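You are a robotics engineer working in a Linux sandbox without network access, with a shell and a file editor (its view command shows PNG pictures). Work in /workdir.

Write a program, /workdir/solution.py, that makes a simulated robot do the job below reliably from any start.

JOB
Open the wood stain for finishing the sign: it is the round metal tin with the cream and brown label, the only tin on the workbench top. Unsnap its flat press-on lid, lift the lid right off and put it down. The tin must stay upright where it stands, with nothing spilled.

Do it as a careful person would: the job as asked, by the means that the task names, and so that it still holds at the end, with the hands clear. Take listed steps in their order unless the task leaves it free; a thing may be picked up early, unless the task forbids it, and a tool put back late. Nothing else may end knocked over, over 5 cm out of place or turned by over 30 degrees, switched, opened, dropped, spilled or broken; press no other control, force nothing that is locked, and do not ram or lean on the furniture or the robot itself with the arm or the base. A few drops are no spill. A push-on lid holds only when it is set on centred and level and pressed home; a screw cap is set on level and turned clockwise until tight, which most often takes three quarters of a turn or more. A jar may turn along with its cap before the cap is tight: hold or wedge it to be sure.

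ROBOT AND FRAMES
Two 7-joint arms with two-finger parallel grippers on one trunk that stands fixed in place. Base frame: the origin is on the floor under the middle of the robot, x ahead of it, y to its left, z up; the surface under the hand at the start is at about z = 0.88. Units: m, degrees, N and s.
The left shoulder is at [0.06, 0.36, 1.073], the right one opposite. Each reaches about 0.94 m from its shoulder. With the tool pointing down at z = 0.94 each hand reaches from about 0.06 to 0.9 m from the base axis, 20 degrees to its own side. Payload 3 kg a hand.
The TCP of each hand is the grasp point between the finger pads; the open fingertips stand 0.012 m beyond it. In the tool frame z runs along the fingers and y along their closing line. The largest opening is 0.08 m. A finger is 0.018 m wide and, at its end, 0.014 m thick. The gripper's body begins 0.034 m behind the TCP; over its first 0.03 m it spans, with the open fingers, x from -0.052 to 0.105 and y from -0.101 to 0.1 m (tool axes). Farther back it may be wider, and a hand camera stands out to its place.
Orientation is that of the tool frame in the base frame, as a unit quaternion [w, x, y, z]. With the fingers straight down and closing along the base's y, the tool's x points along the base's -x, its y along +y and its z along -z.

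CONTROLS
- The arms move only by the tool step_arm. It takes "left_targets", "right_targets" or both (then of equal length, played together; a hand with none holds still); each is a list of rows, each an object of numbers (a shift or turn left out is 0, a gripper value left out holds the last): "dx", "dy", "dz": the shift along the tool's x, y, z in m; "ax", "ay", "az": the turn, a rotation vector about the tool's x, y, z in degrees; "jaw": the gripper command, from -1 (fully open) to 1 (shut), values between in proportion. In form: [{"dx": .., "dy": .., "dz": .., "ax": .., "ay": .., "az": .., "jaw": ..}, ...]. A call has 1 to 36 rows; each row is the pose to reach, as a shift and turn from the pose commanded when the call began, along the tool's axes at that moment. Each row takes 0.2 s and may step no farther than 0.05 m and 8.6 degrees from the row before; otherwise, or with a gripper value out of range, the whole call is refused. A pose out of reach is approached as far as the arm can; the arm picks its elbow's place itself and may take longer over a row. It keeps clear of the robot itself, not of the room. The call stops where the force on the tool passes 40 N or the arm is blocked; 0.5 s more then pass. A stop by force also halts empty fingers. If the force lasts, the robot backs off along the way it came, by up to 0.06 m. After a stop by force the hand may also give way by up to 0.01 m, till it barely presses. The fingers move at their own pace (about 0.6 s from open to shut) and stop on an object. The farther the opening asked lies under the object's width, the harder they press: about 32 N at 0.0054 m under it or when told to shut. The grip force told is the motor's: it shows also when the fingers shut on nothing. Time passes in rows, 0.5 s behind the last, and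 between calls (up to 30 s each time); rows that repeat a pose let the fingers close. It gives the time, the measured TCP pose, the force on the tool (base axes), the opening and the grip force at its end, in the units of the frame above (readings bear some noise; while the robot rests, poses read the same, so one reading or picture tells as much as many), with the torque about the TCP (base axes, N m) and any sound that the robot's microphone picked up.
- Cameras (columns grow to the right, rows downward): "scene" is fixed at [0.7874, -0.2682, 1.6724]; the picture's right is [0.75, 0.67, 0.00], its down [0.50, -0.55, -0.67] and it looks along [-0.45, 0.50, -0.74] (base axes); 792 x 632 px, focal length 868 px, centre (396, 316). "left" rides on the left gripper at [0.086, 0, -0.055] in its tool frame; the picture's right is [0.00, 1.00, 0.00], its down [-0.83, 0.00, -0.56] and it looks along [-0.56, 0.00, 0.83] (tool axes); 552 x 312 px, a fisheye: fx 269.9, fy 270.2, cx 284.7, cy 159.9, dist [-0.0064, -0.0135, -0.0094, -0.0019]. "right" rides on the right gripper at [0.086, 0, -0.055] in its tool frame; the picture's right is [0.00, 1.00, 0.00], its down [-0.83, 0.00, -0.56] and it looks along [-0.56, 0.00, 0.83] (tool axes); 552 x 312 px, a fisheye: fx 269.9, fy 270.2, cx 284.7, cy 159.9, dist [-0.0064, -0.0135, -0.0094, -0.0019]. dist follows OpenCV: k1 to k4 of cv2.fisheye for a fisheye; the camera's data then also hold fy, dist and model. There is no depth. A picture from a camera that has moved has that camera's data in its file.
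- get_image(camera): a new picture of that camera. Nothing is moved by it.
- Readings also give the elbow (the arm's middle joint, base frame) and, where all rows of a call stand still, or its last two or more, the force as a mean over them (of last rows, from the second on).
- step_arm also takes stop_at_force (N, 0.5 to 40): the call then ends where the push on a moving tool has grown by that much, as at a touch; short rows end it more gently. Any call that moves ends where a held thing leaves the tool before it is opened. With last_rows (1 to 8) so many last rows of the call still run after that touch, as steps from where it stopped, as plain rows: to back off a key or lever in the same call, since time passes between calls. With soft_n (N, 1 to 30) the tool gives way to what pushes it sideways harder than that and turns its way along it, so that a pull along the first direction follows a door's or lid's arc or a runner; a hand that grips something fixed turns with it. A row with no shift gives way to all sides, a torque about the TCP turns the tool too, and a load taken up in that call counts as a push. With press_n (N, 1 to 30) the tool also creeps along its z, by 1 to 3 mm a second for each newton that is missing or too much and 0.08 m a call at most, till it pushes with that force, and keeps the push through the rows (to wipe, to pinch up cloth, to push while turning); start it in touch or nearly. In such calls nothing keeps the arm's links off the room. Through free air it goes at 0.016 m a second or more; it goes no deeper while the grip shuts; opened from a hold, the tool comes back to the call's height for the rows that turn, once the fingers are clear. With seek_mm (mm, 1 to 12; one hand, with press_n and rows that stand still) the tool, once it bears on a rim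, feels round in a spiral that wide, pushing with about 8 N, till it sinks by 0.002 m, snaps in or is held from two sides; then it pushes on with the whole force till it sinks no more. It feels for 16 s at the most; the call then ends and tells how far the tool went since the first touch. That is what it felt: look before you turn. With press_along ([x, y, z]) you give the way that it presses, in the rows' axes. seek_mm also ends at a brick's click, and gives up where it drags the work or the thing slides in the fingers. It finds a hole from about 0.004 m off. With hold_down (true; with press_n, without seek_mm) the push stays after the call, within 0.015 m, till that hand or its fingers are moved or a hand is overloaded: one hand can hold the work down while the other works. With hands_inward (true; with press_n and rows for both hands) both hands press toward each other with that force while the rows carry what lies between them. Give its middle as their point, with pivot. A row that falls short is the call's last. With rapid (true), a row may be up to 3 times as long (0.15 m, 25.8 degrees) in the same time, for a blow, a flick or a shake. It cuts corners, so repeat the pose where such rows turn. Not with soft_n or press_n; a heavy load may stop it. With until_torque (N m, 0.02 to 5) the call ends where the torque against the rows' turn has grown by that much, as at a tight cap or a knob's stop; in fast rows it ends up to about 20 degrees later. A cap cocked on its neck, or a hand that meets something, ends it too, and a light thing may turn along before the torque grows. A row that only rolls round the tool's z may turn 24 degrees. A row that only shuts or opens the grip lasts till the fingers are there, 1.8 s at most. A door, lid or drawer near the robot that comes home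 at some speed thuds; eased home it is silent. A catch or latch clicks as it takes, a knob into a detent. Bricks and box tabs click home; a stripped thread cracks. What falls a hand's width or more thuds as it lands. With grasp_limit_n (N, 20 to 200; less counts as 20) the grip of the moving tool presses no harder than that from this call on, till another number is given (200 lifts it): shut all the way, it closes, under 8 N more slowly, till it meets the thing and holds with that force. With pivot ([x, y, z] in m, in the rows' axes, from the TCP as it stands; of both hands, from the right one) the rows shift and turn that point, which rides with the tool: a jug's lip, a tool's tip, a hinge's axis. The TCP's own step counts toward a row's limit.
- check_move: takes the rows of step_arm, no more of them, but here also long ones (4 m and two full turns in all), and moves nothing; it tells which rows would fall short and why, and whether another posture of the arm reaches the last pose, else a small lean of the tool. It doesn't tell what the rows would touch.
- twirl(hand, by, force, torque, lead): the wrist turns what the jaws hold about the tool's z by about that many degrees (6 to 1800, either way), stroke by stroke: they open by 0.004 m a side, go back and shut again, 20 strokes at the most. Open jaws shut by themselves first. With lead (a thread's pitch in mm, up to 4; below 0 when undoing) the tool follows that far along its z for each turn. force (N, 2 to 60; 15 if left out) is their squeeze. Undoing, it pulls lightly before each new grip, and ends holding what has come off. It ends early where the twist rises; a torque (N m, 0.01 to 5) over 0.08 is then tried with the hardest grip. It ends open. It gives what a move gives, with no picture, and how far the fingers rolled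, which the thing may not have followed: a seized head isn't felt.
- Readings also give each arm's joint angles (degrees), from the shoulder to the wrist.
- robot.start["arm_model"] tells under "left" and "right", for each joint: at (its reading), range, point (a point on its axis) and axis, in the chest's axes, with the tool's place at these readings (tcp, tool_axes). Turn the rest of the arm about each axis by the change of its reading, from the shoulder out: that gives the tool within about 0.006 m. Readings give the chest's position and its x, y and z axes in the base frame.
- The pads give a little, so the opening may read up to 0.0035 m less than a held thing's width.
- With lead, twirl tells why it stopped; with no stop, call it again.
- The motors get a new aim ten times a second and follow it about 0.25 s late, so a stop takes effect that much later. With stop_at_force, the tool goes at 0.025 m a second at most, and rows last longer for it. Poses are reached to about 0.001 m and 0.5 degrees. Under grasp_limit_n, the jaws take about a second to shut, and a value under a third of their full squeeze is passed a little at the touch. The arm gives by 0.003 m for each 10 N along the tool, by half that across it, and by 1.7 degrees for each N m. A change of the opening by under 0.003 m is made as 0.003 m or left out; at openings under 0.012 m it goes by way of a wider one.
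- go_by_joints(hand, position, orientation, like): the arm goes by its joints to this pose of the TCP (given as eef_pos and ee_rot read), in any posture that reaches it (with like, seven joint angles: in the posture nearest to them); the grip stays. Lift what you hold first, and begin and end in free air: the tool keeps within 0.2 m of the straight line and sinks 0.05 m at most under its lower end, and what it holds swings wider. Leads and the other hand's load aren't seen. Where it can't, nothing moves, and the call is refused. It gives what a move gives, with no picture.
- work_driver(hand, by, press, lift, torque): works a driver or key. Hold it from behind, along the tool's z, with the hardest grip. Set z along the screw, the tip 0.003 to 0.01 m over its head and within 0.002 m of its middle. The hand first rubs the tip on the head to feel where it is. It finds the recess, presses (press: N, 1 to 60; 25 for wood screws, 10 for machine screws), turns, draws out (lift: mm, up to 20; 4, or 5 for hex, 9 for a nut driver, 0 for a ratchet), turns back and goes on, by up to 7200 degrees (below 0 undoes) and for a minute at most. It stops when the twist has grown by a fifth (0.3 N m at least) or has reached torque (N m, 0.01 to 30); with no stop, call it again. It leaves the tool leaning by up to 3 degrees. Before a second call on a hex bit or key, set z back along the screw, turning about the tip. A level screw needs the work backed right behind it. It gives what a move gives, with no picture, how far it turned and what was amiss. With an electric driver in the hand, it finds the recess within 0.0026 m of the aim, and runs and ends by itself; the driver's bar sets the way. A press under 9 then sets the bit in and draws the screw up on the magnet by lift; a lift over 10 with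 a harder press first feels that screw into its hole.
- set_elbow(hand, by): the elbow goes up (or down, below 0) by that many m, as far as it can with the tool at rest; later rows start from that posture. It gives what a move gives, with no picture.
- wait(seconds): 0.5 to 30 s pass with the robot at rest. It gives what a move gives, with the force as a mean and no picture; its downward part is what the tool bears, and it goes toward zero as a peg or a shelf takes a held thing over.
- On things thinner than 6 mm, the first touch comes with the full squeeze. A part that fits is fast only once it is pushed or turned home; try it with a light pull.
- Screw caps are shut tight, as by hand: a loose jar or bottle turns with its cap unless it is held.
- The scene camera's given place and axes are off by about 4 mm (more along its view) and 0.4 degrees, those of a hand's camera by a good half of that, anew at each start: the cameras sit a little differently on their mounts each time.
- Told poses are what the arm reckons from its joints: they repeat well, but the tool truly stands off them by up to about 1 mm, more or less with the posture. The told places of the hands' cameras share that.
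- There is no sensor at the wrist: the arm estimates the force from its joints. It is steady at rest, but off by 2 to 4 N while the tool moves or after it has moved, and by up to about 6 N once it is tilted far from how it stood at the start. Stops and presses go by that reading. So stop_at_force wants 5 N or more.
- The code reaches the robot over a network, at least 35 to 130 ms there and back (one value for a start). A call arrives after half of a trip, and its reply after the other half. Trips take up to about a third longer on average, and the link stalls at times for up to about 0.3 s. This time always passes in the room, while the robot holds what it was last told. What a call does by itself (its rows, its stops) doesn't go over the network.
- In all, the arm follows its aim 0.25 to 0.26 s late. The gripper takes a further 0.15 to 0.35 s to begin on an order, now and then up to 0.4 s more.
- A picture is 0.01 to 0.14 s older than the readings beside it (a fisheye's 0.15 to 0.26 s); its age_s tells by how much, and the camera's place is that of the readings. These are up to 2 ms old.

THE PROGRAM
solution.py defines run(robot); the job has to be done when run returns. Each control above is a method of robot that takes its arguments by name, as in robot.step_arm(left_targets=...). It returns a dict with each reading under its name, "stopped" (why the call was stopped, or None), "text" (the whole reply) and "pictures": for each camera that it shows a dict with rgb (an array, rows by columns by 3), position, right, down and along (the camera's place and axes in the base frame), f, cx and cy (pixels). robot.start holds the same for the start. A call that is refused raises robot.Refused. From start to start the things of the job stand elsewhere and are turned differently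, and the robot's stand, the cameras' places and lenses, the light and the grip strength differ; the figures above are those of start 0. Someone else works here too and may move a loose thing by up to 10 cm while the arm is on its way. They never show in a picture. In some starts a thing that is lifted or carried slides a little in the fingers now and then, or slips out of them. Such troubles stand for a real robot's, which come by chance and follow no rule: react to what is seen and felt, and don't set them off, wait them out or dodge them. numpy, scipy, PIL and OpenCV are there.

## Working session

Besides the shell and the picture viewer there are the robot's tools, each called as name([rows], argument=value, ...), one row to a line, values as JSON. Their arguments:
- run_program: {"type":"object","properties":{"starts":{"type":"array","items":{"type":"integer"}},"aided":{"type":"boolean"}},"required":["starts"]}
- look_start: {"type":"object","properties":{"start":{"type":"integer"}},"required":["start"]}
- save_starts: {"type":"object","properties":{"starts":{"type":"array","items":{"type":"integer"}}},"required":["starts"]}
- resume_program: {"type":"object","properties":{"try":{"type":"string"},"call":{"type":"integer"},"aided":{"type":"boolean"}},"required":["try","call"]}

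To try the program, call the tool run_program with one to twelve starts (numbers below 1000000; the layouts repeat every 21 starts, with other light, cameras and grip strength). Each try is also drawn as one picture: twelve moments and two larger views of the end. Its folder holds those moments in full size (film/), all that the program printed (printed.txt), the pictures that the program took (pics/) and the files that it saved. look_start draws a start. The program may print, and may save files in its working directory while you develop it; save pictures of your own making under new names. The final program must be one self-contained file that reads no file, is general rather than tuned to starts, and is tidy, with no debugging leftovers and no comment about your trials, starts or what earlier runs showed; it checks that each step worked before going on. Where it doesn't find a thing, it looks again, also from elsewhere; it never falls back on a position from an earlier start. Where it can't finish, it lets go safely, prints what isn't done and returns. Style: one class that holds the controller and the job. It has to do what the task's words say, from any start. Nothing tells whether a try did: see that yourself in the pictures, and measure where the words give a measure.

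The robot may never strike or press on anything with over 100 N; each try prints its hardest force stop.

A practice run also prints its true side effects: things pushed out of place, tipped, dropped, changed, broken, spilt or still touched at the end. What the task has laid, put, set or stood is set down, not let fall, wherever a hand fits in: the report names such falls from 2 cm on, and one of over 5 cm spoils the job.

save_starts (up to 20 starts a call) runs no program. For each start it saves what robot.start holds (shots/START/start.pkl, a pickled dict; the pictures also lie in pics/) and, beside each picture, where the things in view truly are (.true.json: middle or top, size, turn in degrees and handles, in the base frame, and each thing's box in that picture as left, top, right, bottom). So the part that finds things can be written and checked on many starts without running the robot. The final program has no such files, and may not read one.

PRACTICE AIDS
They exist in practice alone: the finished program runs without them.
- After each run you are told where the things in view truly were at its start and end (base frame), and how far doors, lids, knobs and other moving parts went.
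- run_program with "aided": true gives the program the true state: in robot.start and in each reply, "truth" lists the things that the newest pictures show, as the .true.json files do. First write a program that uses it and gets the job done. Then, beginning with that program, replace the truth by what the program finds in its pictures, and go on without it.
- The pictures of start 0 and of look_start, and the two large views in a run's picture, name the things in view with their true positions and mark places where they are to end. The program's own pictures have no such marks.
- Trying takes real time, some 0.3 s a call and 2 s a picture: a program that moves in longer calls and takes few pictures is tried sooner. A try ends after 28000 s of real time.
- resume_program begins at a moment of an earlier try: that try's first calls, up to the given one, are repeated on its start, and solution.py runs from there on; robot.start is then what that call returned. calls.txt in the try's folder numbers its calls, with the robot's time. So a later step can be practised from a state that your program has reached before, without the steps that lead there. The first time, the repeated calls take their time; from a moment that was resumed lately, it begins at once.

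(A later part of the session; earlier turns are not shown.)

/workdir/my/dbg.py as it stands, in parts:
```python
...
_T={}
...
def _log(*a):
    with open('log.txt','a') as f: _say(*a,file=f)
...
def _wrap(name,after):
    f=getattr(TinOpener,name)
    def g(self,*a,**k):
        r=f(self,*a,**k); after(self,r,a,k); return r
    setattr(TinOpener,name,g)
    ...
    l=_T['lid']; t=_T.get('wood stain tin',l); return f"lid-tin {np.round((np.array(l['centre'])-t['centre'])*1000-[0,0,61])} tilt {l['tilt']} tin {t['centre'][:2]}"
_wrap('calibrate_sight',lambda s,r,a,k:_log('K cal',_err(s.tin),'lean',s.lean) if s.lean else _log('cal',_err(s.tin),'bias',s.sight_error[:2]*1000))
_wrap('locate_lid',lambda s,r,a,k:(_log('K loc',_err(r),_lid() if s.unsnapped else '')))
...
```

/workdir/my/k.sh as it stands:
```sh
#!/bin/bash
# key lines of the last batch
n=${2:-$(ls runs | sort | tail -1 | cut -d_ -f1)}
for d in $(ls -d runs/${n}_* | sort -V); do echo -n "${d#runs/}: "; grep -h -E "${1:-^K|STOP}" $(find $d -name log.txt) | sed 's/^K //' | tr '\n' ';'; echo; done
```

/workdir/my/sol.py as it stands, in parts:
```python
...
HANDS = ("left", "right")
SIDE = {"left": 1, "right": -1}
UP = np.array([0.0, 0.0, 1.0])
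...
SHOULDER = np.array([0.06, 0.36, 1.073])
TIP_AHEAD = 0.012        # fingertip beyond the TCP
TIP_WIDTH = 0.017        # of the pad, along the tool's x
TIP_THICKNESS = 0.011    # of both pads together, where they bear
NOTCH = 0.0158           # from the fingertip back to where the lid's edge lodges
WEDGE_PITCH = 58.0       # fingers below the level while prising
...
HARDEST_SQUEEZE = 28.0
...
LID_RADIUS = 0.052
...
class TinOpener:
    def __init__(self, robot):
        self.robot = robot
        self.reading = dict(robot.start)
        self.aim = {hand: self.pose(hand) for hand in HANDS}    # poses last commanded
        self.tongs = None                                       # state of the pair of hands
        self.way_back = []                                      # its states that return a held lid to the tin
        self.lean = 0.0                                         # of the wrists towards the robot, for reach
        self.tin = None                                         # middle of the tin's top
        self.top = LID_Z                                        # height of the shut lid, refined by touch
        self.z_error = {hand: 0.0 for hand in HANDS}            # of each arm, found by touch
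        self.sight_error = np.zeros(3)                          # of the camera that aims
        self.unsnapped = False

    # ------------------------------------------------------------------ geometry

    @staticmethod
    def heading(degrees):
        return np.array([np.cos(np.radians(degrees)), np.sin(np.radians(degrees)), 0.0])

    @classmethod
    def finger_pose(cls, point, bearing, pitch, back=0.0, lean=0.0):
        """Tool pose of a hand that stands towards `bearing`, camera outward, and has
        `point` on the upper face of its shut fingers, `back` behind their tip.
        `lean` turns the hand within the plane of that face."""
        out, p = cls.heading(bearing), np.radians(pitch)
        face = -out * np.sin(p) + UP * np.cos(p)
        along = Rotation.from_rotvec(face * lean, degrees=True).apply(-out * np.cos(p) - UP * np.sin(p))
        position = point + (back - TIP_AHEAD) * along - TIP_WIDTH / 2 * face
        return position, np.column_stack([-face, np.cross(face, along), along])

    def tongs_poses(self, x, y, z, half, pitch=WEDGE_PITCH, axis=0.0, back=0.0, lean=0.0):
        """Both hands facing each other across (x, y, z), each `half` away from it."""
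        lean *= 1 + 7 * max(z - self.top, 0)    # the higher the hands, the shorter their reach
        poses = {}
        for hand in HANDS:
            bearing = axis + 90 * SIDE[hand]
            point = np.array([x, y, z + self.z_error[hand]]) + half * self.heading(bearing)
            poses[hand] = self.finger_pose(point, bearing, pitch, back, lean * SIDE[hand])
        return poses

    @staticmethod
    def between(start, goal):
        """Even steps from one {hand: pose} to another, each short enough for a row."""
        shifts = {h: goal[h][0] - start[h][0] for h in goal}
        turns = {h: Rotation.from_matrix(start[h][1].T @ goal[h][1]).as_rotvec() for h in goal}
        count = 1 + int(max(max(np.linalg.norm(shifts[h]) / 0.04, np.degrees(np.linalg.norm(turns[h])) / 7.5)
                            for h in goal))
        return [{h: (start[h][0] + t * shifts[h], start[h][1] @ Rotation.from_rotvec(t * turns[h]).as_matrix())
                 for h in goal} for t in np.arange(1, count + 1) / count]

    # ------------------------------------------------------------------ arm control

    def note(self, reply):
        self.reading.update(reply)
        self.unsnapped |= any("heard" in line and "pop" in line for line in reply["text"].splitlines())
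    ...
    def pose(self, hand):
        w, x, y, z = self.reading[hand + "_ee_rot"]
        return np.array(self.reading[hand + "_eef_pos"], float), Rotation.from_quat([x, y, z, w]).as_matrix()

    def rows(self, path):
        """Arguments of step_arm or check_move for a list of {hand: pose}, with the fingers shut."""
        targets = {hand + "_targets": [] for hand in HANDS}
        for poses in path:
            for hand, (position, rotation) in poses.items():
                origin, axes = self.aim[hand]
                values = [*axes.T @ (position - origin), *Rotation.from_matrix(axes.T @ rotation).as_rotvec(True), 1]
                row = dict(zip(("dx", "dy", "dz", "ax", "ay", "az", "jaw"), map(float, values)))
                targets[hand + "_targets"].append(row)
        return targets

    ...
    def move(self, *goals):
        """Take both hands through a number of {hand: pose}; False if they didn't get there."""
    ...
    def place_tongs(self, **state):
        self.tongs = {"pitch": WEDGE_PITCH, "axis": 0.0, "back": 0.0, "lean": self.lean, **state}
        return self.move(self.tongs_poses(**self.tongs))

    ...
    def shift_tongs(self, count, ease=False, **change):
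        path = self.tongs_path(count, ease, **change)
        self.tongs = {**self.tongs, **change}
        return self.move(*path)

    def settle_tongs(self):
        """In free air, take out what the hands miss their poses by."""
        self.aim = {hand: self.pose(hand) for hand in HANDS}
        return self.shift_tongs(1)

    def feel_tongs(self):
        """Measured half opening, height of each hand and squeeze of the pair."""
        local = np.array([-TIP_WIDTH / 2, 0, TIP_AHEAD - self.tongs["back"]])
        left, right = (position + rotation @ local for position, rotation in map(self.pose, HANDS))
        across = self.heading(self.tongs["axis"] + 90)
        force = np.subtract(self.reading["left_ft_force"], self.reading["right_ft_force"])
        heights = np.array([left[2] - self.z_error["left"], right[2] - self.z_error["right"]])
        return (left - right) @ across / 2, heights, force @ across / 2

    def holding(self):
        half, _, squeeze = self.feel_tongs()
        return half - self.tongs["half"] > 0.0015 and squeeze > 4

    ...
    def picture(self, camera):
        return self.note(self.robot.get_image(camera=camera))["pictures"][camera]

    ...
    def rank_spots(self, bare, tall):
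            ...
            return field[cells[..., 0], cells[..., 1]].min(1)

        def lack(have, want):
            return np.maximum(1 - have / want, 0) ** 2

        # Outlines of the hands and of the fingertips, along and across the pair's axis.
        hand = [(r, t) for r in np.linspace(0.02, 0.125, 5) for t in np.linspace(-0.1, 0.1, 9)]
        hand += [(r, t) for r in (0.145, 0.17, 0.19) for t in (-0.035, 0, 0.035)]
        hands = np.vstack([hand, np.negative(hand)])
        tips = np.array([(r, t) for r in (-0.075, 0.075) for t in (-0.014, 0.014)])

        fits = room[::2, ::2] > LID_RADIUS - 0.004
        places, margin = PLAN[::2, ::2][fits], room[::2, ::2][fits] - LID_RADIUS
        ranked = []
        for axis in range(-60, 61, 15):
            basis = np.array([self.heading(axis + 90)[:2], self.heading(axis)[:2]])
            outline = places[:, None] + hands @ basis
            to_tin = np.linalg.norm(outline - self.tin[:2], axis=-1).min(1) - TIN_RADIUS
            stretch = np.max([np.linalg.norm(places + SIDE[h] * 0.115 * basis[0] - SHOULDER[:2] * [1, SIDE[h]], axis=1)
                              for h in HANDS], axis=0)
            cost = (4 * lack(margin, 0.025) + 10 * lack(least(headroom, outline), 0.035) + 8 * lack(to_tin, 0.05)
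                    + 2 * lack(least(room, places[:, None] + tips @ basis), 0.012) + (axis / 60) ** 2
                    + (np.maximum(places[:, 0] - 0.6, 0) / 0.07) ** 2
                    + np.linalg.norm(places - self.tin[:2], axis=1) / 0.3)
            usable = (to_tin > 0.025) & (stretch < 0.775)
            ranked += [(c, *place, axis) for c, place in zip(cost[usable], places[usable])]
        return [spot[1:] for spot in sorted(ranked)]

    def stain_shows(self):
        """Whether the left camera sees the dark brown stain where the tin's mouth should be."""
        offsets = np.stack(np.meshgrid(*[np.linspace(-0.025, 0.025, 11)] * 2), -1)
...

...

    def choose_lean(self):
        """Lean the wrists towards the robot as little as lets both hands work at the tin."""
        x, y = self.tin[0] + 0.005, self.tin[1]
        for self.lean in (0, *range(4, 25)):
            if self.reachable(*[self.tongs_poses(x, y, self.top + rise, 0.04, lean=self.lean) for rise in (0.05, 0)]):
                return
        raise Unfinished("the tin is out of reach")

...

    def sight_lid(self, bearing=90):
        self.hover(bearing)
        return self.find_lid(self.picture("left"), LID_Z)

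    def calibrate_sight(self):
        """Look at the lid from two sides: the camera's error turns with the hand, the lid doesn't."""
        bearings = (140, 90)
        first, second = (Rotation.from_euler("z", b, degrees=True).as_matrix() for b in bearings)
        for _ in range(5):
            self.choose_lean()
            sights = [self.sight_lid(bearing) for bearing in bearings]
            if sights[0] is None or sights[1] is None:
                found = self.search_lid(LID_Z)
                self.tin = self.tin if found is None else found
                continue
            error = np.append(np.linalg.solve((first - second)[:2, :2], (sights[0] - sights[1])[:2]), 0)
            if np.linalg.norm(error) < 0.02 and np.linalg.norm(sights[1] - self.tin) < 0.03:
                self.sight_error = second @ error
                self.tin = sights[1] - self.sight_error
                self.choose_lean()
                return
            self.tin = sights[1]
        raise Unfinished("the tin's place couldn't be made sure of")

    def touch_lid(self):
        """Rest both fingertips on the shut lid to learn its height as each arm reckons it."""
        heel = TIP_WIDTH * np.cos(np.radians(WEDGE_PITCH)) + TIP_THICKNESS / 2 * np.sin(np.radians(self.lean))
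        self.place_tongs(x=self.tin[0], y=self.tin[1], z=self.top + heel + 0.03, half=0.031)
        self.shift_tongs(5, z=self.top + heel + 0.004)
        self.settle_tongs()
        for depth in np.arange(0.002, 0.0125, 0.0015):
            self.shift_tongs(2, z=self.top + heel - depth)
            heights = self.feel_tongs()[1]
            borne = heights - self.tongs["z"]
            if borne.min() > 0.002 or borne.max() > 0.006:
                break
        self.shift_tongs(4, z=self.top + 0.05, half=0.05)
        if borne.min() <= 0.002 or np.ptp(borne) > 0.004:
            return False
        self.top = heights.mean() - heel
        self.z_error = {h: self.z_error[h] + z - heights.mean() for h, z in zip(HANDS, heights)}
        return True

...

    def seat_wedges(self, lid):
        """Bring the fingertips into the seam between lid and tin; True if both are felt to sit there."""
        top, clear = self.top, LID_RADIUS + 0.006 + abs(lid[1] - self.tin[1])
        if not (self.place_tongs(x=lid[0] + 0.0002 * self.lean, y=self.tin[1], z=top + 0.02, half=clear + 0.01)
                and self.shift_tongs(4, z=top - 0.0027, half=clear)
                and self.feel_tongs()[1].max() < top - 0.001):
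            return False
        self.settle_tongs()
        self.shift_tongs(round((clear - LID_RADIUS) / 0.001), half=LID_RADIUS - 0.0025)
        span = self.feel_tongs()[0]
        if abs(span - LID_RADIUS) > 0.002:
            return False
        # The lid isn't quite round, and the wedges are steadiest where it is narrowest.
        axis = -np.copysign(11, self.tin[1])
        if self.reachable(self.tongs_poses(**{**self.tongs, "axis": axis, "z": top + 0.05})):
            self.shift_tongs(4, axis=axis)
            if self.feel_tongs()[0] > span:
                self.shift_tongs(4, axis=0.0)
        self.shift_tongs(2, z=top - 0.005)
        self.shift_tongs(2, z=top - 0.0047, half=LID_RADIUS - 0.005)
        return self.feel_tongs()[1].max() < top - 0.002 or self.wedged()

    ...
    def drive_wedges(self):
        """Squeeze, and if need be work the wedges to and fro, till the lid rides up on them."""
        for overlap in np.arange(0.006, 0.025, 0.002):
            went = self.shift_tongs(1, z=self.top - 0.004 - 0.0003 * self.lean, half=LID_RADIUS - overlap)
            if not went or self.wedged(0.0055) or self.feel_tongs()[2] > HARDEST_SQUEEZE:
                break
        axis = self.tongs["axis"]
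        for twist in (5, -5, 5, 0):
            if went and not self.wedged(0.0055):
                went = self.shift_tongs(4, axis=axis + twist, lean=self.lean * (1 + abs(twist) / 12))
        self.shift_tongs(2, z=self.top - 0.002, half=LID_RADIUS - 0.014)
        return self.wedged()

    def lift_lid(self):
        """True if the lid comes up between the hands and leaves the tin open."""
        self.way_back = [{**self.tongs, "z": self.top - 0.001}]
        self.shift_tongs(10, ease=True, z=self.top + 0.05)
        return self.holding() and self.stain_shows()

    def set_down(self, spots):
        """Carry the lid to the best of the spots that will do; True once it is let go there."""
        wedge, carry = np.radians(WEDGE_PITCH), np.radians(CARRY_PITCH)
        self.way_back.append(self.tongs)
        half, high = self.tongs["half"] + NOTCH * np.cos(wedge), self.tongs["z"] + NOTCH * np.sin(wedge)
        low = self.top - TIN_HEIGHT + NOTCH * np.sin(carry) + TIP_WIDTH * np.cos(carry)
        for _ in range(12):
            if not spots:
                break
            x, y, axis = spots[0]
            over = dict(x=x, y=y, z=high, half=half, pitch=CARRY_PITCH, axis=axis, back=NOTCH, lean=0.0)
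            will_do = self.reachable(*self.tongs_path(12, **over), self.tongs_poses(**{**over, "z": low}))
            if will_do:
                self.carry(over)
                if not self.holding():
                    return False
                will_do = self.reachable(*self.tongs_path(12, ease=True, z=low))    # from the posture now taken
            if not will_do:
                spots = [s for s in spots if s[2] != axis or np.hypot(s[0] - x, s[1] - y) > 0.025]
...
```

```bash
cd /workdir && python - <<'EOF'
s=open('my/sol.py').read()
def rep(a,b):
    global s
    assert s.count(a)==1,(a,s.count(a))
    s=s.replace(a,b)
rep("""TIP_AHEAD = 0.012 ""","""ARM_LENGTH = 0.715       # from the shoulder to the wrist, nearly stretched
WRIST_BEHIND = 0.2104    # the wrist lies behind the TCP...
WRIST_ASIDE = 0.088      # ...and off the tool's axis, to any side
OPEN_FINGER = 0.044      # from the TCP to the middle of an open finger's pad
TIP_AHEAD = 0.012 """)
rep("""TIP_THICKNESS = 0.011    # of both pads together, where they bear
""","")
rep("""        self.lean = 0.0                                         # of the wrists towards the robot, for reach
""","""        self.far = False                                        # whether the outer open fingers are the wedges
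""")
a=s.index("    @classmethod\n    def finger_pose"); b=s.index("    @staticmethod\n    def between")
s=s[:a]+'''    @staticmethod
    def stretch(hand, position, rotation):
        """Least distance from the shoulder to the wrist with the tool at this pose."""
        arm = rotation.T @ (position - WRIST_BEHIND * rotation[:, 2] - SHOULDER * [1, SIDE[hand], 1])
        return np.hypot(np.hypot(arm[0], arm[1]) - WRIST_ASIDE, arm[2])

    def finger_pose(self, hand, point, bearing, pitch, back=0.0, lean=None):
        """Pose of a hand that stands towards `bearing`, camera outward, and has `point` on the
        upper face of its wedge, `back` behind the tip. It leans within the plane of that face
        by `lean`, or else as little as brings it within the arm's reach."""
        if lean is None:
            leans = (30, 20, 10, 0)
            stretches = [self.stretch(hand, *self.finger_pose(hand, point, bearing, pitch, back, a)) for a in leans]
            lean = np.interp(ARM_LENGTH, stretches, leans) if stretches[-1] > ARM_LENGTH else 0.0
        out, p = self.heading(bearing), np.radians(pitch)
        face = -out * np.sin(p) + UP * np.cos(p)
        along = Rotation.from_rotvec(face * lean * SIDE[hand], degrees=True).apply(-out * np.cos(p) - UP * np.sin(p))
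        across = np.cross(face, along)
        position = (point + (back - TIP_AHEAD) * along - TIP_WIDTH / 2 * face
                    - self.far * SIDE[hand] * OPEN_FINGER * across)
        return position, np.column_stack([-face, across, along])

    def tongs_poses(self, x, y, z, half, pitch=WEDGE_PITCH, axis=0.0, back=0.0):
        """Both hands facing each other across (x, y, z), each `half` away from it."""
        poses = {}
        for hand in HANDS:
            bearing = axis + 90 * SIDE[hand]
            point = np.array([x, y, z + self.z_error[hand]]) + half * self.heading(bearing)
            poses[hand] = self.finger_pose(hand, point, bearing, pitch, back)
        return poses

'''+s[b:]
rep(""", with the fingers shut.""",".")
rep("""as_rotvec(True), 1]
                row = dict(zip(("dx", "dy", "dz", "ax", "ay", "az", "jaw"), map(float, values)))
                targets[hand + "_targets"].append(row)""","""as_rotvec(True)]
                row = dict(zip(("dx", "dy", "dz", "ax", "ay", "az"), map(float, values)), jaw=-1 if self.far else 1)
                targets[hand + "_targets"].append(row)""")
rep(""""back": 0.0, "lean": self.lean, **state}""",""""back": 0.0, **state}""")
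rep("""        local = np.array([-TIP_WIDTH / 2, 0, TIP_AHEAD - self.tongs["back"]])
        left, right = (position + rotation @ local for position, rotation in map(self.pose, HANDS))
""","""        local = np.array([-TIP_WIDTH / 2, self.far * OPEN_FINGER, TIP_AHEAD - self.tongs["back"]])
        left, right = (self.pose(h)[0] + self.pose(h)[1] @ (local * [1, SIDE[h], 1]) for h in HANDS)
""")
a=s.index("    def choose_lean"); b=s.index("    def sight_lid")
s=s[:a]+'''    def choose_fingers(self):
        """Shut fingers make the broader wedge, but the outer finger of an open hand reaches farther."""
        self.far = False
        self.far = any(self.stretch(h, *self.finger_pose(h, self.tin, 90 * SIDE[h], WEDGE_PITCH, lean=0))
                       > ARM_LENGTH - 0.015 for h in HANDS)

    def hover(self, bearing=90):
        """Both hands above the tin, with the left camera looking at it from `bearing`."""
        poses = {hand: self.finger_pose(hand, self.tin + 0.12 * UP + 0.06 * self.heading(side), side, WEDGE_PITCH,
                                        lean=20 if self.far else 10)
                 for hand, side in zip(HANDS, (bearing, -90))}
        self.move(poses, poses, poses)

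'''+s[b:]
s=s.replace("""                self.tin = sights[1] - self.sight_error
                self.choose_lean()
""","""                self.tin = sights[1] - self.sight_error
""")
s=s.replace("choose_lean","choose_fingers")
rep(" + TIP_THICKNESS / 2 * np.sin(np.radians(self.lean))","")
rep("x=lid[0] + 0.0002 * self.lean","x=lid[0]")
rep(" - 0.0003 * self.lean","")
rep(", lean=self.lean * (1 + abs(twist) / 12)","")
rep(", back=NOTCH, lean=0.0)",", back=NOTCH)")
rep("""        self.shift_tongs(10, ease=True, z=self.top + 0.05)
""","""        self.shift_tongs(10, ease=True, z=self.top + 0.05, x=self.tongs["x"] - 0.035 * self.far)
""")
open('my/sol.py','w').write(s)
d=open('my/dbg.py').read()
d=d.replace("'lean',s.lean) if s.lean","'far') if s.far")
open('my/dbg.py','w').write(d)
EOF
cat > my/g1.py <<'EOF'

# ---- experiment
def _pose(s):
    s.picture('left')
    if 'lid' not in _T: return ''
    l=_T['lid']; t=_T.get('wood stain tin',l)
    d=(np.array(l['centre'])-[s.tongs['x'],s.tongs['y'],1.0])*1000
    return f"L{d[0]:.0f},{d[1]:.0f},{d[2]:.0f} t{l['tilt']}"
def _st2(s,r,a,k):
    if s.unsnapped or s.tongs['half'] in(LID_RADIUS-0.005,LID_RADIUS-0.0025):
        h,z,H=s.feel_tongs(); _log('G h%.0f z%.0f a%.0f|%.1f %.1f/%.1f H%.0f'%(s.tongs['half']*1000,(s.tongs['z']-s.top)*1000,s.tongs['axis'],h*1000,*(z-s.top)*1000,H),_pose(s))
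_wrap('shift_tongs',_st2)
_ll=TinOpener.lift_lid
def lift_lid(self):
    _ll(self)
    raise SystemExit
TinOpener.lift_lid=lift_lid
TinOpener.survey_bench=lambda s:None
def run(robot):
    try: TinOpener(robot).run()
    except SystemExit: pass
EOF
cat my/sol.py my/dbg.py my/g1.py > solution.py; python -c "import solution"
```

```text
(no output)
```

run_program(starts=[17,59,122], aided=true)

```text
start 17: the program ran to its end; ended at 64 s after 64 calls; force stops 0; side effects: stain tin/cap is still touched; picture: runs/039_start17/film.png
truly, at the start (base frame, m): wood stain tin middle [0.866, 0.011, 0.938], turned -45.0 degrees; index card middle [0.559, -0.332, 0.881], turned -131.0 degrees; rubber stamp middle [0.658, -0.431, 0.919], turned -135.0 degrees; pencil middle [0.686, -0.12, 0.884], turned -123.0 degrees; steel parts dish middle [0.439, -0.495, 0.901], turned -45.0 degrees; paint brush middle [0.803, -0.152, 0.888], turned -140.0 degrees; lid middle [0.866, 0.011, 0.999], turned -45.0 degrees; right workbench drawer middle [0.663, -0.28, 0.759], slid to 0.0 (shut 0.0, open 0.385)
truly, at the end (base frame, m): wood stain tin middle [0.868, 0.015, 0.938], turned -44.0 degrees; lid middle [0.831, 0.016, 1.063], turned -50.0 degrees; paint brush middle [0.803, -0.152, 0.888], turned -140.0 degrees; pencil middle [0.686, -0.12, 0.884], turned -123.0 degrees; stirring rod middle [0.859, -0.208, 0.883], turned -130.0 degrees; double-sided sign middle [1.032, 0.13, 0.886], turned -133.0 degrees; paper cup middle [0.923, -0.357, 0.936], turned -45.0 degrees; index card middle [0.559, -0.332, 0.881], turned -131.0 degrees; rubber stamp middle [0.658, -0.431, 0.919], turned -135.0 degrees
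truly, parts that move: right workbench drawer slides from 0 (shut) to 385 (open) mm: 0 at the start, 0 to 0 on the way, 0 at the end

start 59: the program ran to its end; ended at 42 s after 42 calls; force stops 0; side effects: none; picture: runs/039_start59/film.png
truly, at the start (base frame, m): wood stain tin middle [0.866, 0.011, 0.938], turned -45.0 degrees; index card middle [0.559, -0.332, 0.881], turned -131.0 degrees; rubber stamp middle [0.658, -0.431, 0.919], turned -135.0 degrees; pencil middle [0.686, -0.12, 0.884], turned -123.0 degrees; paint brush middle [0.803, -0.152, 0.888], turned -140.0 degrees; steel parts dish middle [0.438, -0.495, 0.901], turned -45.0 degrees; stirring rod middle [0.859, -0.209, 0.883], turned -130.0 degrees; lid middle [0.866, 0.011, 0.999], turned -45.0 degrees
truly, at the end (base frame, m): wood stain tin middle [0.863, 0.006, 0.938], turned -44.0 degrees; lid middle [0.865, 0.009, 1.011], turned -48.0 degrees; paint brush middle [0.803, -0.152, 0.888], turned -140.0 degrees; pencil middle [0.686, -0.12, 0.884], turned -123.0 degrees; stirring rod middle [0.859, -0.209, 0.883], turned -130.0 degrees; double-sided sign middle [1.032, 0.13, 0.886], turned -133.0 degrees; paper cup middle [0.923, -0.357, 0.936], turned -45.0 degrees; index card middle [0.559, -0.332, 0.881], turned -131.0 degrees; rubber stamp middle [0.658, -0.431, 0.919], turned -135.0 degrees
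truly, parts that move: right workbench drawer slides from 0 (shut) to 385 (open) mm: 0 at the start, 0 to 0 on the way, 0 at the end

start 122: the program ran to its end; ended at 35 s after 33 calls; force stops 0; side effects: stain tin/cap is still touched; picture: runs/039_start122/film.png
truly, at the start (base frame, m): wood stain tin middle [0.866, 0.011, 0.938], turned -45.0 degrees; index card middle [0.559, -0.332, 0.881], turned -131.0 degrees; pencil middle [0.686, -0.12, 0.884], turned -123.0 degrees; rubber stamp middle [0.658, -0.431, 0.919], turned -135.0 degrees; paint brush middle [0.803, -0.152, 0.888], turned -140.0 degrees; stirring rod middle [0.859, -0.208, 0.883], turned -130.0 degrees; lid middle [0.866, 0.011, 0.999], turned -45.0 degrees; right workbench drawer middle [0.663, -0.28, 0.759], slid to 0.0 (shut 0.0, open 0.385); paper cup middle [0.923, -0.357, 0.936], turned -45.0 degrees; steel parts dish middle [0.439, -0.495, 0.901], turned -45.0 degrees; funnel middle [0.856, -0.53, 0.942], turned -45.0 degrees
truly, at the end (base frame, m): wood stain tin middle [0.866, 0.011, 0.938], turned -44.0 degrees; lid middle [0.83, 0.013, 1.067], turned -45.0 degrees; paint brush middle [0.803, -0.152, 0.888], turned -140.0 degrees; pencil middle [0.686, -0.12, 0.884], turned -123.0 degrees; stirring rod middle [0.859, -0.208, 0.883], turned -130.0 degrees; double-sided sign middle [1.032, 0.13, 0.886], turned -133.0 degrees; paper cup middle [0.923, -0.357, 0.936], turned -45.0 degrees; index card middle [0.559, -0.332, 0.881], turned -131.0 degrees; rubber stamp middle [0.658, -0.431, 0.919], turned -135.0 degrees
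truly, parts that move: right workbench drawer slides from 0 (shut) to 385 (open) mm: 0 at the start, 0 to 0 on the way, 0 at the end
```

```bash
cd /workdir && my/k.sh '^G|^K|STOP|reach'
```

```text
039_start17: cal [-1.  -0.1] far;touch True 1001.1;loc [-1.   0.4] ;G h49 z-3 a0|52.2 -1.7/-2.2 H6 L1,-0,-1 t0;G h49 z-3 a-11|50.8 0.7/-1.7 H2 L1,1,-1 t0;G h49 z-5 a-11|50.9 0.6/-4.0 H2 L1,1,-1 t0;G h47 z-5 a-11|50.3 0.6/-3.9 H5 L1,1,-1 t0;seat False -11.0;loc [-0.5  0.1] ;G h49 z-3 a0|52.1 -2.9/-2.3 H4 L0,-0,-1 t0;G h49 z-3 a-11|51.4 -2.6/-3.8 H4 L0,-0,-1 t0;G h49 z-5 a-11|51.5 -3.5/-4.0 H5 L0,-0,-1 t0;G h47 z-5 a-11|51.3 -3.5/-3.9 H8 L0,-0,-1 t0;seat True -11.0;G h36 z-4 a-11|48.2 -1.0/-2.1 H20 L1,2,6 t4;G h34 z-4 a-11|47.5 -0.6/-1.8 H21 L2,2,8 t6;G h32 z-4 a-11|47.2 -0.1/-1.8 H23 L2,2,8 t6;G h30 z-4 a-11|46.9 -0.1/-1.7 H25 L3,3,8 t6;G h28 z-4 a-11|46.8 -0.0/-2.0 H29 L4,2,9 t6;G h28 z-4 a-6|46.8 0.5/-2.0 H28 L4,2,9 t7;G h28 z-4 a-16|45.5 1.8/-1.7 H25 L3,3,12 t8;G h38 z-2 a-16|45.0 2.2/-1.5 H11 L-1,4,13 t8;drive True P h45.0;G h38 z50 a-16|45.0 51.7/48.6 H10 L0,4,63 t9;lift True lid-tin [-37.   1.  64.] tilt 9 tin [0.868, 0.015];
039_start59: cal [-0.2 -1.7] far;touch True 1002.0;loc [-0.2 -1.7] ;G h49 z-3 a0|52.0 -2.0/-2.5 H6 L1,-0,-1 t0;G h49 z-3 a-11|51.5 -3.1/-3.0 H2 L1,-0,-1 t0;G h49 z-5 a-11|51.4 -3.7/-4.0 H3 L1,-0,-1 t0;G h47 z-5 a-11|51.3 -3.7/-3.7 H7 L1,-0,-1 t0;seat True -11.0;G h36 z-4 a-11|48.1 -1.6/-1.9 H18 L2,2,7 t4;G h34 z-4 a-11|47.2 -0.7/-1.6 H21 L2,3,8 t5;G h32 z-4 a-11|47.1 -0.5/-1.7 H23 L2,3,8 t5;G h30 z-4 a-11|47.2 -0.8/-1.4 H26 L3,3,8 t5;G h28 z-4 a-11|37.7 5.1/4.5 H19 L7,8,7 t39;G h38 z-2 a-11|31.7 3.5/-1.5 H-9 L5,5,7 t38;drive True P h31.7;G h38 z50 a-11|37.2 49.8/49.8 H1 L34,-0,11 t70;lift False lid-tin [ 2.  3. 12.] tilt 70 tin [0.863, 0.006];
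039_start122: cal [0.7 1.1] far;touch True 1002.0;loc [0.7 0.6] ;G h49 z-3 a0|52.4 -2.8/-2.6 H6 L-1,-1,-1 t0;G h49 z-3 a-11|51.7 -3.0/-2.5 H3 L-1,0,-1 t0;G h49 z-5 a-11|51.8 -3.4/-4.0 H4 L-1,0,-1 t0;G h47 z-5 a-11|51.7 -3.3/-4.0 H7 L-1,0,-1 t0;seat True -11.0;G h40 z-4 a-11|44.3 0.6/1.0 H8 L-3,2,16 t3;G h38 z-2 a-11|43.9 1.1/1.4 H10 L-2,2,17 t2;drive True P h43.9;G h38 z50 a-11|43.3 51.0/49.4 H9 L-2,2,67 t6;lift True lid-tin [-36.   2.  68.] tilt 6 tin [0.866, 0.011];
```

```bash
cd /workdir && for d in runs/02[6-9]_* runs/03[2-5]_*; do [ -f $d/log.txt ] || continue; grep -q "  cmd" $d/log.txt || continue; echo -n "${d#runs/}: "; grep -v "^K\|short" $d/log.txt | grep -B1 -A6 -m1 "heard: pop" | sed 's/  cmd //; s/   txt heard: //; s/ z-[0-9.]* a[-0-9]* | h/>/; s/ z\[.*\]//; s/ P//' | tr '\n' ';' | cut -c1-130; echo; done 2>/dev/null | grep -v "start17\|start38\|start59\|start80\|start101\|start122"
```

```text
028_start42: 
028_start43: 
028_start44: 
028_start45: 
028_start46: 
028_start47: 
028_start49: 
028_start51: 
028_start52: 
028_start53: 
032_start0: 
032_start10: 
032_start2: 
032_start4: 
032_start51: 
032_start9: 
033_start0: 
033_start9: 
034_start9: 

035_start12: h44.0>51.4 H16 ;pop;h42.0>46.9 H10;h40.0>45.4 H12;h38.0>44.4 H15;h38.0 z50.0 a11 | h44.2 H14;h46.4 z63.4 a-15 | h51.8 H19;h46.4>51


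035_start18: h44.0>51.6 H16 ;pop;h42.0>46.5 H10;h38.0>44.1 H12;h38.0 z50.0 a11 | h43.0 H12;h46.4 z63.4 a15 | h51.5 H20;h46.4>51.6 H18;h46.4>51.

035_start19: h46.0>51.3 H12 ;pop;h44.0>47.1 H9;h42.0>46.3 H11;h38.0>44.5 H15;h38.0 z50.0 a-11 | h44.3 H17;h46.4 z63.4 a0 | h52.1 H18;h46.4>52.0

035_start20: h46.0>51.4 H12 ;pop;h44.0>47.3 H8;h42.0>46.1 H11;h38.0>44.0 H14;h38.0 z50.0 a-11 | h43.8 H13;h46.4 z63.4 a15 | h51.6 H16;h46.4>51.

035_start3: h46.0>51.6 H13 ;pop;h44.0>47.2 H8;h42.0>46.8 H10;h40.0>46.2 H13;h38.0>44.4 H15;h38.0 z50.0 a11 | h44.2 H16;h46.4 z63.4 a-60 | h52.



035_start7: h44.0>51.4 H16 ;pop;h42.0>45.2 H8;h38.0>42.7 H11;h38.0 z50.0 a11 | h42.8 H12;h46.4 z63.4 a-45 | h51.7 H20;h46.4>51.6 H16;h46.4>51.
```

```bash
cd /workdir && python - <<'EOF'
s=open('my/sol.py').read()
def rep(a,b):
    global s
    assert s.count(a)==1,(a,s.count(a))
    s=s.replace(a,b)
a=s.index("    def seat_wedges"); b=s.index("    def set_down")
s=s[:a]+'''    def feel_radius(self, axis, clear):
        """Close the wedges lightly on the lid's edge along this axis; the radius felt there."""
        self.shift_tongs(3, half=clear)
        self.shift_tongs(4, axis=axis)
        self.settle_tongs()
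        self.shift_tongs(round((clear - LID_RADIUS) / 0.001), half=LID_RADIUS - 0.0025)
        return self.feel_tongs()[0]

    def seat_wedges(self, lid):
        """Bring the fingertips into the seam between lid and tin; True if both are felt to sit there."""
        top, clear = self.top, LID_RADIUS + 0.006 + abs(lid[1] - self.tin[1])
        turned = -np.copysign(11, self.tin[1])
        if not (self.place_tongs(x=lid[0], y=self.tin[1], z=top + 0.02, half=clear + 0.01, axis=turned)
                and self.shift_tongs(4, z=top - 0.003, half=clear)
                and self.feel_tongs()[1].max() < top - 0.001):
            return False
        # The lid isn't quite round, and the wedges are steadiest where it is narrowest.
        if self.feel_radius(turned, clear) < self.feel_radius(0.0, clear):
            self.feel_radius(turned, clear)
        if abs(self.feel_tongs()[0] - LID_RADIUS) > 0.002:
            return False
        self.shift_tongs(2, z=top - 0.005)
        self.shift_tongs(2, z=top - 0.0047, half=LID_RADIUS - 0.005)
        return self.feel_tongs()[1].max() < top - 0.002 or self.wedged()

    def wedged(self):
        return self.feel_tongs()[0] < LID_RADIUS - 0.0025

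    def drive_wedges(self):
        """Squeeze, and if need be work the wedges to and fro, till the lid rides up on them."""
        for overlap in np.arange(0.006, 0.025, 0.002):
            went = self.shift_tongs(1, z=self.top - 0.004, half=LID_RADIUS - overlap)
            if not went or self.wedged() or self.feel_tongs()[2] > HARDEST_SQUEEZE:
                break
        axis = self.tongs["axis"]
        for twist in (5, -5, 5, 0):
            if went and not self.wedged():
                went = self.shift_tongs(4, axis=axis + twist)
        self.shift_tongs(3, z=self.top - 0.002, half=LID_RADIUS - 0.014)
        return self.wedged()

    def lift_lid(self):
        """True if the lid comes up between the hands and leaves the tin open."""
        below = {**self.tongs, "z": self.top - 0.001}
        self.shift_tongs(10, ease=True, z=self.top + 0.05, x=self.tongs["x"] - 0.035 * self.far)
        held, uncovered = self.holding(), self.stain_shows()
        self.way_back = [below] if held or uncovered else []
        return held and uncovered

'''+s[b:]
rep("""        hands = np.vstack([hand, np.negative(hand)])
        tips = np.array([(r, t) for r in (-0.075, 0.075) for t in (-0.014, 0.014)])
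""","""        behind = self.far * OPEN_FINGER
        hands = np.vstack([hand, np.negative(hand)]) - [0, behind]
        tips = np.array([(r, t - finger) for r in (-0.075, 0.075) for t in (-0.014, 0.014) for finger in (0, 2 * behind)])
""")
rep("(stretch < 0.775)","(stretch < 0.775 + behind)")
open('my/sol.py','w').write(s)
EOF
cat >> my/dbg.py <<'EOF'
_wrap('feel_radius',lambda s,r,a,k:_log('K r%.0f=%.1f'%(a[0],r*1000)))
EOF
cat my/sol.py my/dbg.py > solution.py; python -c "import solution"
```

```text
(no output)
```

run_program(starts=[17,59,80,101,38], aided=true)

```text
start 17: the program ran to its end; ended at 238 s after 149 calls; force stops 0; side effects: none; picture: runs/040_start17/film.png
truly, at the start (base frame, m): wood stain tin middle [0.866, 0.011, 0.938], turned -45.0 degrees; index card middle [0.559, -0.332, 0.881], turned -131.0 degrees; rubber stamp middle [0.658, -0.431, 0.919], turned -135.0 degrees; pencil middle [0.686, -0.12, 0.884], turned -123.0 degrees; steel parts dish middle [0.439, -0.495, 0.901], turned -45.0 degrees; paint brush middle [0.803, -0.152, 0.888], turned -140.0 degrees; lid middle [0.866, 0.011, 0.999], turned -45.0 degrees; right workbench drawer middle [0.663, -0.28, 0.759], slid to 0.0 (shut 0.0, open 0.385)
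truly, at the end (base frame, m): wood stain tin middle [0.863, 0.015, 0.938], turned -44.0 degrees; lid middle [0.827, 0.025, 0.999], turned -43.0 degrees; paint brush middle [0.803, -0.152, 0.888], turned -140.0 degrees; pencil middle [0.686, -0.12, 0.884], turned -123.0 degrees; stirring rod middle [0.859, -0.208, 0.883], turned -130.0 degrees; double-sided sign middle [1.032, 0.13, 0.886], turned -133.0 degrees; paper cup middle [0.923, -0.357, 0.936], turned -45.0 degrees; index card middle [0.559, -0.332, 0.881], turned -131.0 degrees; rubber stamp middle [0.658, -0.431, 0.919], turned -135.0 degrees
truly, parts that move: right workbench drawer slides from 0 (shut) to 385 (open) mm: 0 at the start, 0 to 0 on the way, 0 at the end; kitchen scale tare button slides from 0 (shut) to 2 (open) mm: -0 at the start, -0 to -0 on the way, -0 at the end
Not done: the lid couldn't be lifted off

start 59: the program ran to its end; ended at 88 s after 57 calls; force stops 0; side effects: none; picture: runs/040_start59/film.png
truly, at the start (base frame, m): wood stain tin middle [0.866, 0.011, 0.938], turned -45.0 degrees; index card middle [0.559, -0.332, 0.881], turned -131.0 degrees; rubber stamp middle [0.658, -0.431, 0.919], turned -135.0 degrees; pencil middle [0.686, -0.12, 0.884], turned -123.0 degrees; paint brush middle [0.803, -0.152, 0.888], turned -140.0 degrees; steel parts dish middle [0.438, -0.495, 0.901], turned -45.0 degrees; stirring rod middle [0.859, -0.209, 0.883], turned -130.0 degrees; lid middle [0.866, 0.011, 0.999], turned -45.0 degrees
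truly, at the end (base frame, m): wood stain tin middle [0.867, 0.012, 0.938], turned -43.0 degrees; paint brush middle [0.803, -0.152, 0.888], turned -140.0 degrees; pencil middle [0.686, -0.12, 0.884], turned -123.0 degrees; stirring rod middle [0.859, -0.209, 0.883], turned -130.0 degrees; double-sided sign middle [1.032, 0.13, 0.886], turned -133.0 degrees; paper cup middle [0.923, -0.357, 0.936], turned -45.0 degrees; lid middle [0.568, -0.203, 0.882], turned -19.0 degrees; glue bottle middle [1.202, -0.184, 0.967], turned -135.0 degrees; index card middle [0.558, -0.333, 0.881], turned -131.0 degrees
truly, parts that move: right workbench drawer slides from 0 (shut) to 385 (open) mm: 0 at the start, 0 to 0 on the way, 0 at the end; kitchen scale tare button slides from 0 (shut) to 2 (open) mm: -0 at the start, -0 to -0 on the way, -0 at the end
Done: the tin stands open and its lid lies on the bench.

start 80: the program ran to its end; ended at 80 s after 53 calls; force stops 0; side effects: none; picture: runs/040_start80/film.png
truly, at the start (base frame, m): wood stain tin middle [0.866, 0.011, 0.938], turned -45.0 degrees; index card middle [0.559, -0.332, 0.881], turned -131.0 degrees; pencil middle [0.686, -0.12, 0.884], turned -123.0 degrees; lid middle [0.866, 0.011, 0.999], turned -45.0 degrees; rubber stamp middle [0.658, -0.431, 0.919], turned -135.0 degrees; paint brush middle [0.803, -0.152, 0.888], turned -140.0 degrees
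truly, at the end (base frame, m): wood stain tin middle [0.866, 0.01, 0.938], turned -45.0 degrees; paint brush middle [0.803, -0.152, 0.888], turned -140.0 degrees; pencil middle [0.686, -0.12, 0.884], turned -123.0 degrees; stirring rod middle [0.859, -0.208, 0.883], turned -130.0 degrees; double-sided sign middle [1.032, 0.13, 0.886], turned -133.0 degrees; paper cup middle [0.923, -0.357, 0.936], turned -45.0 degrees; lid middle [0.57, -0.207, 0.882], turned -35.0 degrees; glue bottle middle [1.202, -0.183, 0.967], turned -135.0 degrees
truly, parts that move: right workbench drawer slides from 0 (shut) to 385 (open) mm: 0 at the start, 0 to 0 on the way, 0 at the end; kitchen scale tare button slides from 0 (shut) to 2 (open) mm: -0 at the start, -0 to -0 on the way, -0 at the end
Done: the tin stands open and its lid lies on the bench.

start 101: the program ran to its end; ended at 78 s after 58 calls; force stops 0; side effects: none; picture: runs/040_start101/film.png
truly, at the start (base frame, m): wood stain tin middle [0.866, 0.011, 0.938], turned -45.0 degrees; pencil middle [0.686, -0.12, 0.884], turned -123.0 degrees; index card middle [0.559, -0.332, 0.881], turned -131.0 degrees; paint brush middle [0.803, -0.152, 0.888], turned -140.0 degrees; rubber stamp middle [0.658, -0.431, 0.919], turned -135.0 degrees; lid middle [0.866, 0.011, 0.999], turned -45.0 degrees; stirring rod middle [0.859, -0.209, 0.883], turned -130.0 degrees; right workbench drawer middle [0.663, -0.28, 0.759], slid to 0.0 (shut 0.0, open 0.385); steel parts dish middle [0.438, -0.495, 0.901], turned -45.0 degrees
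truly, at the end (base frame, m): wood stain tin middle [0.867, 0.009, 0.938], turned -44.0 degrees; rubber stamp middle [0.658, -0.431, 0.919], turned -135.0 degrees; index card middle [0.559, -0.332, 0.881], turned -131.0 degrees; pencil middle [0.683, -0.125, 0.884], turned -122.0 degrees; lid middle [0.733, 0.003, 0.882], turned -151.0 degrees; steel parts dish middle [0.438, -0.495, 0.901], turned -45.0 degrees; paint brush middle [0.803, -0.152, 0.888], turned -140.0 degrees; funnel middle [0.856, -0.53, 0.942], turned -45.0 degrees; paper cup middle [0.923, -0.357, 0.936], turned -45.0 degrees; kitchen scale tare button middle [0.565, -0.643, 0.899], slid to -0.0 (shut 0.0, open 0.002); stirring rod middle [0.859, -0.209, 0.883], turned -130.0 degrees
truly, parts that move: right workbench drawer slides from 0 (shut) to 385 (open) mm: 0 at the start, 0 to 0 on the way, 0 at the end; kitchen scale tare button slides from 0 (shut) to 2 (open) mm: -0 at the start, -0 to -0 on the way, -0 at the end
Not done: the lid isn't seen on the tin, and it hasn't been set down

start 38: the program ran to its end; ended at 215 s after 138 calls; force stops 0; side effects: none; picture: runs/040_start38/film.png
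truly, at the start (base frame, m): wood stain tin middle [0.866, 0.011, 0.938], turned -45.0 degrees; index card middle [0.559, -0.332, 0.881], turned -131.0 degrees; lid middle [0.866, 0.011, 0.999], turned -45.0 degrees; pencil middle [0.686, -0.12, 0.884], turned -123.0 degrees; rubber stamp middle [0.658, -0.431, 0.919], turned -135.0 degrees; paint brush middle [0.803, -0.152, 0.888], turned -140.0 degrees
truly, at the end (base frame, m): wood stain tin middle [0.865, 0.008, 0.938], turned -44.0 degrees; paint brush middle [0.803, -0.152, 0.888], turned -140.0 degrees; lid middle [0.734, 0.026, 0.882], turned -156.0 degrees; pencil middle [0.686, -0.12, 0.884], turned -123.0 degrees; stirring rod middle [0.859, -0.209, 0.883], turned -130.0 degrees; double-sided sign middle [1.032, 0.13, 0.886], turned -133.0 degrees; paper cup middle [0.923, -0.357, 0.936], turned -45.0 degrees; right workbench drawer middle [0.663, -0.28, 0.759], slid to 0.0 (shut 0.0, open 0.385); index card middle [0.559, -0.332, 0.881], turned -131.0 degrees; rubber stamp middle [0.658, -0.431, 0.919], turned -135.0 degrees; glue bottle middle [1.202, -0.184, 0.967], turned -135.0 degrees
truly, parts that move: right workbench drawer slides from 0 (shut) to 385 (open) mm: 0 at the start, 0 to 0 on the way, 0 at the end; kitchen scale tare button slides from 0 (shut) to 2 (open) mm: -0 at the start, -0 to -0 on the way, -0 at the end
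Not done: the lid couldn't be lifted off
```

```bash
cd /workdir && my/k.sh '^G|^K|STOP|reach'
```

```text
040_start17: cal [0.2 0.7] far;touch True 1001.1;loc [0.4 0.4] ;r-11=51.6;r0=52.5;r-11=51.7;seat True -11.0;drive True P h40.4;lift False lid-tin [ -5. -14.   0.] tilt 0 tin [0.866, 0.012];loc [0.1 2.7] lid-tin [ -5. -14.   0.] tilt 0 tin [0.866, 0.012];r-11=51.0;r0=51.8;r-11=50.9;seat False -11.0;loc [-0.1  2.9] lid-tin [-16.  -7.   0.] tilt 0 tin [0.866, 0.012];r-11=52.1;r0=51.2;seat False 0.0;loc [-0.  3.] lid-tin [-12.   0.   0.] tilt 0 tin [0.866, 0.012];r-11=52.5;r0=51.2;seat False 0.0;loc [0.1 2.7] lid-tin [-12.   1.   0.] tilt 0 tin [0.866, 0.012];r-11=50.7;r0=51.6;r-11=51.1;seat False -11.0;loc [-1.   2.3] lid-tin [-7.  0.  0.] tilt 0 tin [0.866, 0.012];r-11=51.7;r0=51.6;seat True 0.0;drive True P h42.3;lift False lid-tin [-36.  10.   0.] tilt 0 tin [0.863, 0.015];Not done: the lid couldn't be lifted off;
040_start38: cal [-0.2 -0. ] far;touch True 1000.7;loc [ 0.3 -0.9] ;r-11=52.5;r0=53.6;r-11=52.4;seat True -11.0;drive True P h42.5;lift False lid-tin [ 0. 10.  0.] tilt 0 tin [0.865, 0.01];loc [ 0.5 -0.2] lid-tin [ 0. 10.  0.] tilt 0 tin [0.865, 0.01];r-11=50.5;r0=50.3;seat True 0.0;drive True P h43.9;lift False lid-tin [-29.   0.   0.] tilt 0 tin [0.864, 0.01];loc [0.  0.2] lid-tin [-29.   0.   0.] tilt 0 tin [0.864, 0.01];r-11=52.5;r0=49.4;seat False 0.0;loc [-0.4  0.2] lid-tin [-30.   3.   0.] tilt 0 tin [0.864, 0.009];r-11=52.5;r0=53.3;r-11=51.6;seat True -11.0;drive False P h49.6;loc [-0.1  0.9] lid-tin [-32.   2.   0.] tilt 0 tin [0.865, 0.008];r-11=52.4;r0=49.9;seat False 0.0;loc [0.  0.7] lid-tin [-35.   3.   0.] tilt 0 tin [0.865, 0.008];r-11=51.0;r0=49.1;seat False 0.0;Not done: the lid couldn't be lifted off;
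040_start59: cal [ 0.8 -1.4] far;touch True 1002.0;loc [ 0. -1.] ;r-11=51.2;r0=52.1;r-11=51.2;seat True -11.0;drive True P h47.1;lift True lid-tin [-36.   3.  62.] tilt 8 tin [0.867, 0.012];down True [ 570. -200.] 15;Done: the tin stands open and its lid lies on the bench.;
040_start80: cal [0.8 1.4] far;touch True 1001.4;loc [ 0.7 -0.8] ;r-11=51.7;r0=52.5;r-11=51.6;seat True -11.0;drive True P h44.3;lift True lid-tin [-35.   2.  67.] tilt 5 tin [0.866, 0.01];down True [ 575. -205.] 0;Done: the tin stands open and its lid lies on the bench.;
040_start101: cal [ 1.2 -1. ] far;touch True 1001.4;loc [ 1.5 -3.2] ;r-11=52.1;r0=52.9;r-11=52.1;seat True -11.0;drive True P h45.5;lift False lid-tin [-133.   -5. -117.] tilt 180 tin [0.866, 0.008];loc  lid-tin [-134.   -6. -117.] tilt 180 tin [0.867, 0.009];Not done: the lid isn't seen on the tin, and it hasn't been set down;
```

```bash
cd /workdir && for s in 17 38 101 59 80; do echo == $s; grep -B3 -A12 -m1 "K seat" runs/040_start$s/log.txt | grep -v "^K" | sed 's/  cmd //; s/   txt heard: //; s/ | /|/; s/  */ /g' | tr '\n' ';'; echo; done
```

```text
== 17
h49.5 z-5.0 a-11|h51.6 z[-4.9 -4.3] H4 ;h47.0 z-4.7 a-11|h51.3 z[-4.9 -3.8] H8 ;h46.0 z-4.0 a-11|h51.4 z[-5.1 -4.1] H9 ;h44.0 z-4.0 a-11|h51.4 z[-5.2 -4.1] H12 ;h42.0 z-4.0 a-11|h51.3 z[-5.1 -4. ] H15 ;h40.0 z-4.0 a-11|h51.1 z[-4.8 -3.7] H18 ;h38.0 z-4.0 a-11|h51.2 z[-4.9 -3.8] H20 ;pop;h36.0 z-4.0 a-11|h41.2 z[1.5 2.3] H9 P;h38.0 z-2.0 a-11|h40.4 z[2.1 2.8] H6 P;h38.0 z50.0 a-11|h37.7 z[50.1 49.7] H-0 P;h60.0 z50.0 a-11|h59.6 z[49.4 50.7] H-1 P;
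== 38
h49.5 z-5.0 a-11|h52.4 z[-2.4 -3.5] H4 ;h47.0 z-4.7 a-11|h52.2 z[-2.4 -3.4] H7 ;h46.0 z-4.0 a-11|h52.2 z[-2.4 -3.4] H8 ;h44.0 z-4.0 a-11|h52.2 z[-2.5 -3.7] H11 ;h42.0 z-4.0 a-11|h52.1 z[-2.5 -3.4] H15 ;h40.0 z-4.0 a-11|h52.1 z[-2.6 -3.5] H17 ;pop;h38.0 z-4.0 a-11|h43.7 z[2.4 2.5] H9 P;h38.0 z-2.0 a-11|h42.5 z[3. 2.9] H7 P;h38.0 z50.0 a-11|h37.9 z[51.1 50. ] H1 P;h60.0 z50.0 a-11|h59.6 z[50.7 50.1] H-1 P;h72.0 z60.0 a-11|h71.8 z[60.5 60.2] H-1 P;
== 101
h49.5 z-5.0 a-11|h52.0 z[-3.4 -3.8] H5 ;h47.0 z-4.7 a-11|h52.2 z[-3.6 -3.6] H8 ;h46.0 z-4.0 a-11|h52.1 z[-3.5 -3.6] H9 ;h44.0 z-4.0 a-11|h52.0 z[-3.4 -3.5] H11 ;h42.0 z-4.0 a-11|h52.0 z[-3.4 -3.4] H14 ;h40.0 z-4.0 a-11|h51.9 z[-3.3 -3.6] H17 ;pop;h38.0 z-4.0 a-11|h46.5 z[-0.5 0.8] H13 P;h38.0 z-2.0 a-11|h45.5 z[0.2 1.1] H11 P;h38.0 z50.0 a-11|h37.4 z[50.2 50. ] H-0 P;h38.0 z-1.0 a-11|h38.1 z[5.5 4.6] H2 P;h60.0 z-1.0 a-11|h59.6 z[-1.4 -1. ] H0 P;
== 59
h49.5 z-5.0 a-11|h51.2 z[-4.3 -4.1] H3 ;h47.0 z-4.7 a-11|h51.0 z[-4.1 -3.9] H6 ;h46.0 z-4.0 a-11|h50.9 z[-4.2 -4. ] H8 ;h44.0 z-4.0 a-11|h51.0 z[-4.2 -3.8] H10 ;h42.0 z-4.0 a-11|h50.7 z[-4.3 -3.8] H12 ;h40.0 z-4.0 a-11|h50.7 z[-4.3 -3.8] H15 ;h38.0 z-4.0 a-11|h50.7 z[-4.2 -3.7] H18 ;pop;h36.0 z-4.0 a-11|h48.3 z[-2.2 -2.5] H18 P;h38.0 z-2.0 a-11|h47.1 z[-1. -1.8] H13 P;h38.0 z50.0 a-11|h46.4 z[51.5 49.7] H12 P;h46.4 z63.4 a15|h51.9 z[65.3 63.1] H12 P;
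== 80
h49.5 z-5.0 a-11|h51.6 z[-3.1 -4. ] H6 ;h47.0 z-4.7 a-11|h51.6 z[-3.1 -3.6] H8 ;h46.0 z-4.0 a-11|h51.4 z[-3.2 -3.8] H10 ;h44.0 z-4.0 a-11|h51.3 z[-3.4 -3.6] H11 ;h42.0 z-4.0 a-11|h51.3 z[-3.3 -3.5] H15 ;pop;h40.0 z-4.0 a-11|h45.4 z[0.2 0.4] H9 P;h38.0 z-2.0 a-11|h44.3 z[1.3 0.9] H11 P;h38.0 z50.0 a-11|h43.7 z[51.3 49.1] H10 P;h46.4 z63.4 a0|h51.7 z[63. 63.] H14 P;h46.4 z-81.3 a0|h51.6 z[-81.9 -82.4] H13 P;h46.4 z-91.3 a0|h51.5 z[-92. -92.1] H14 P;
```

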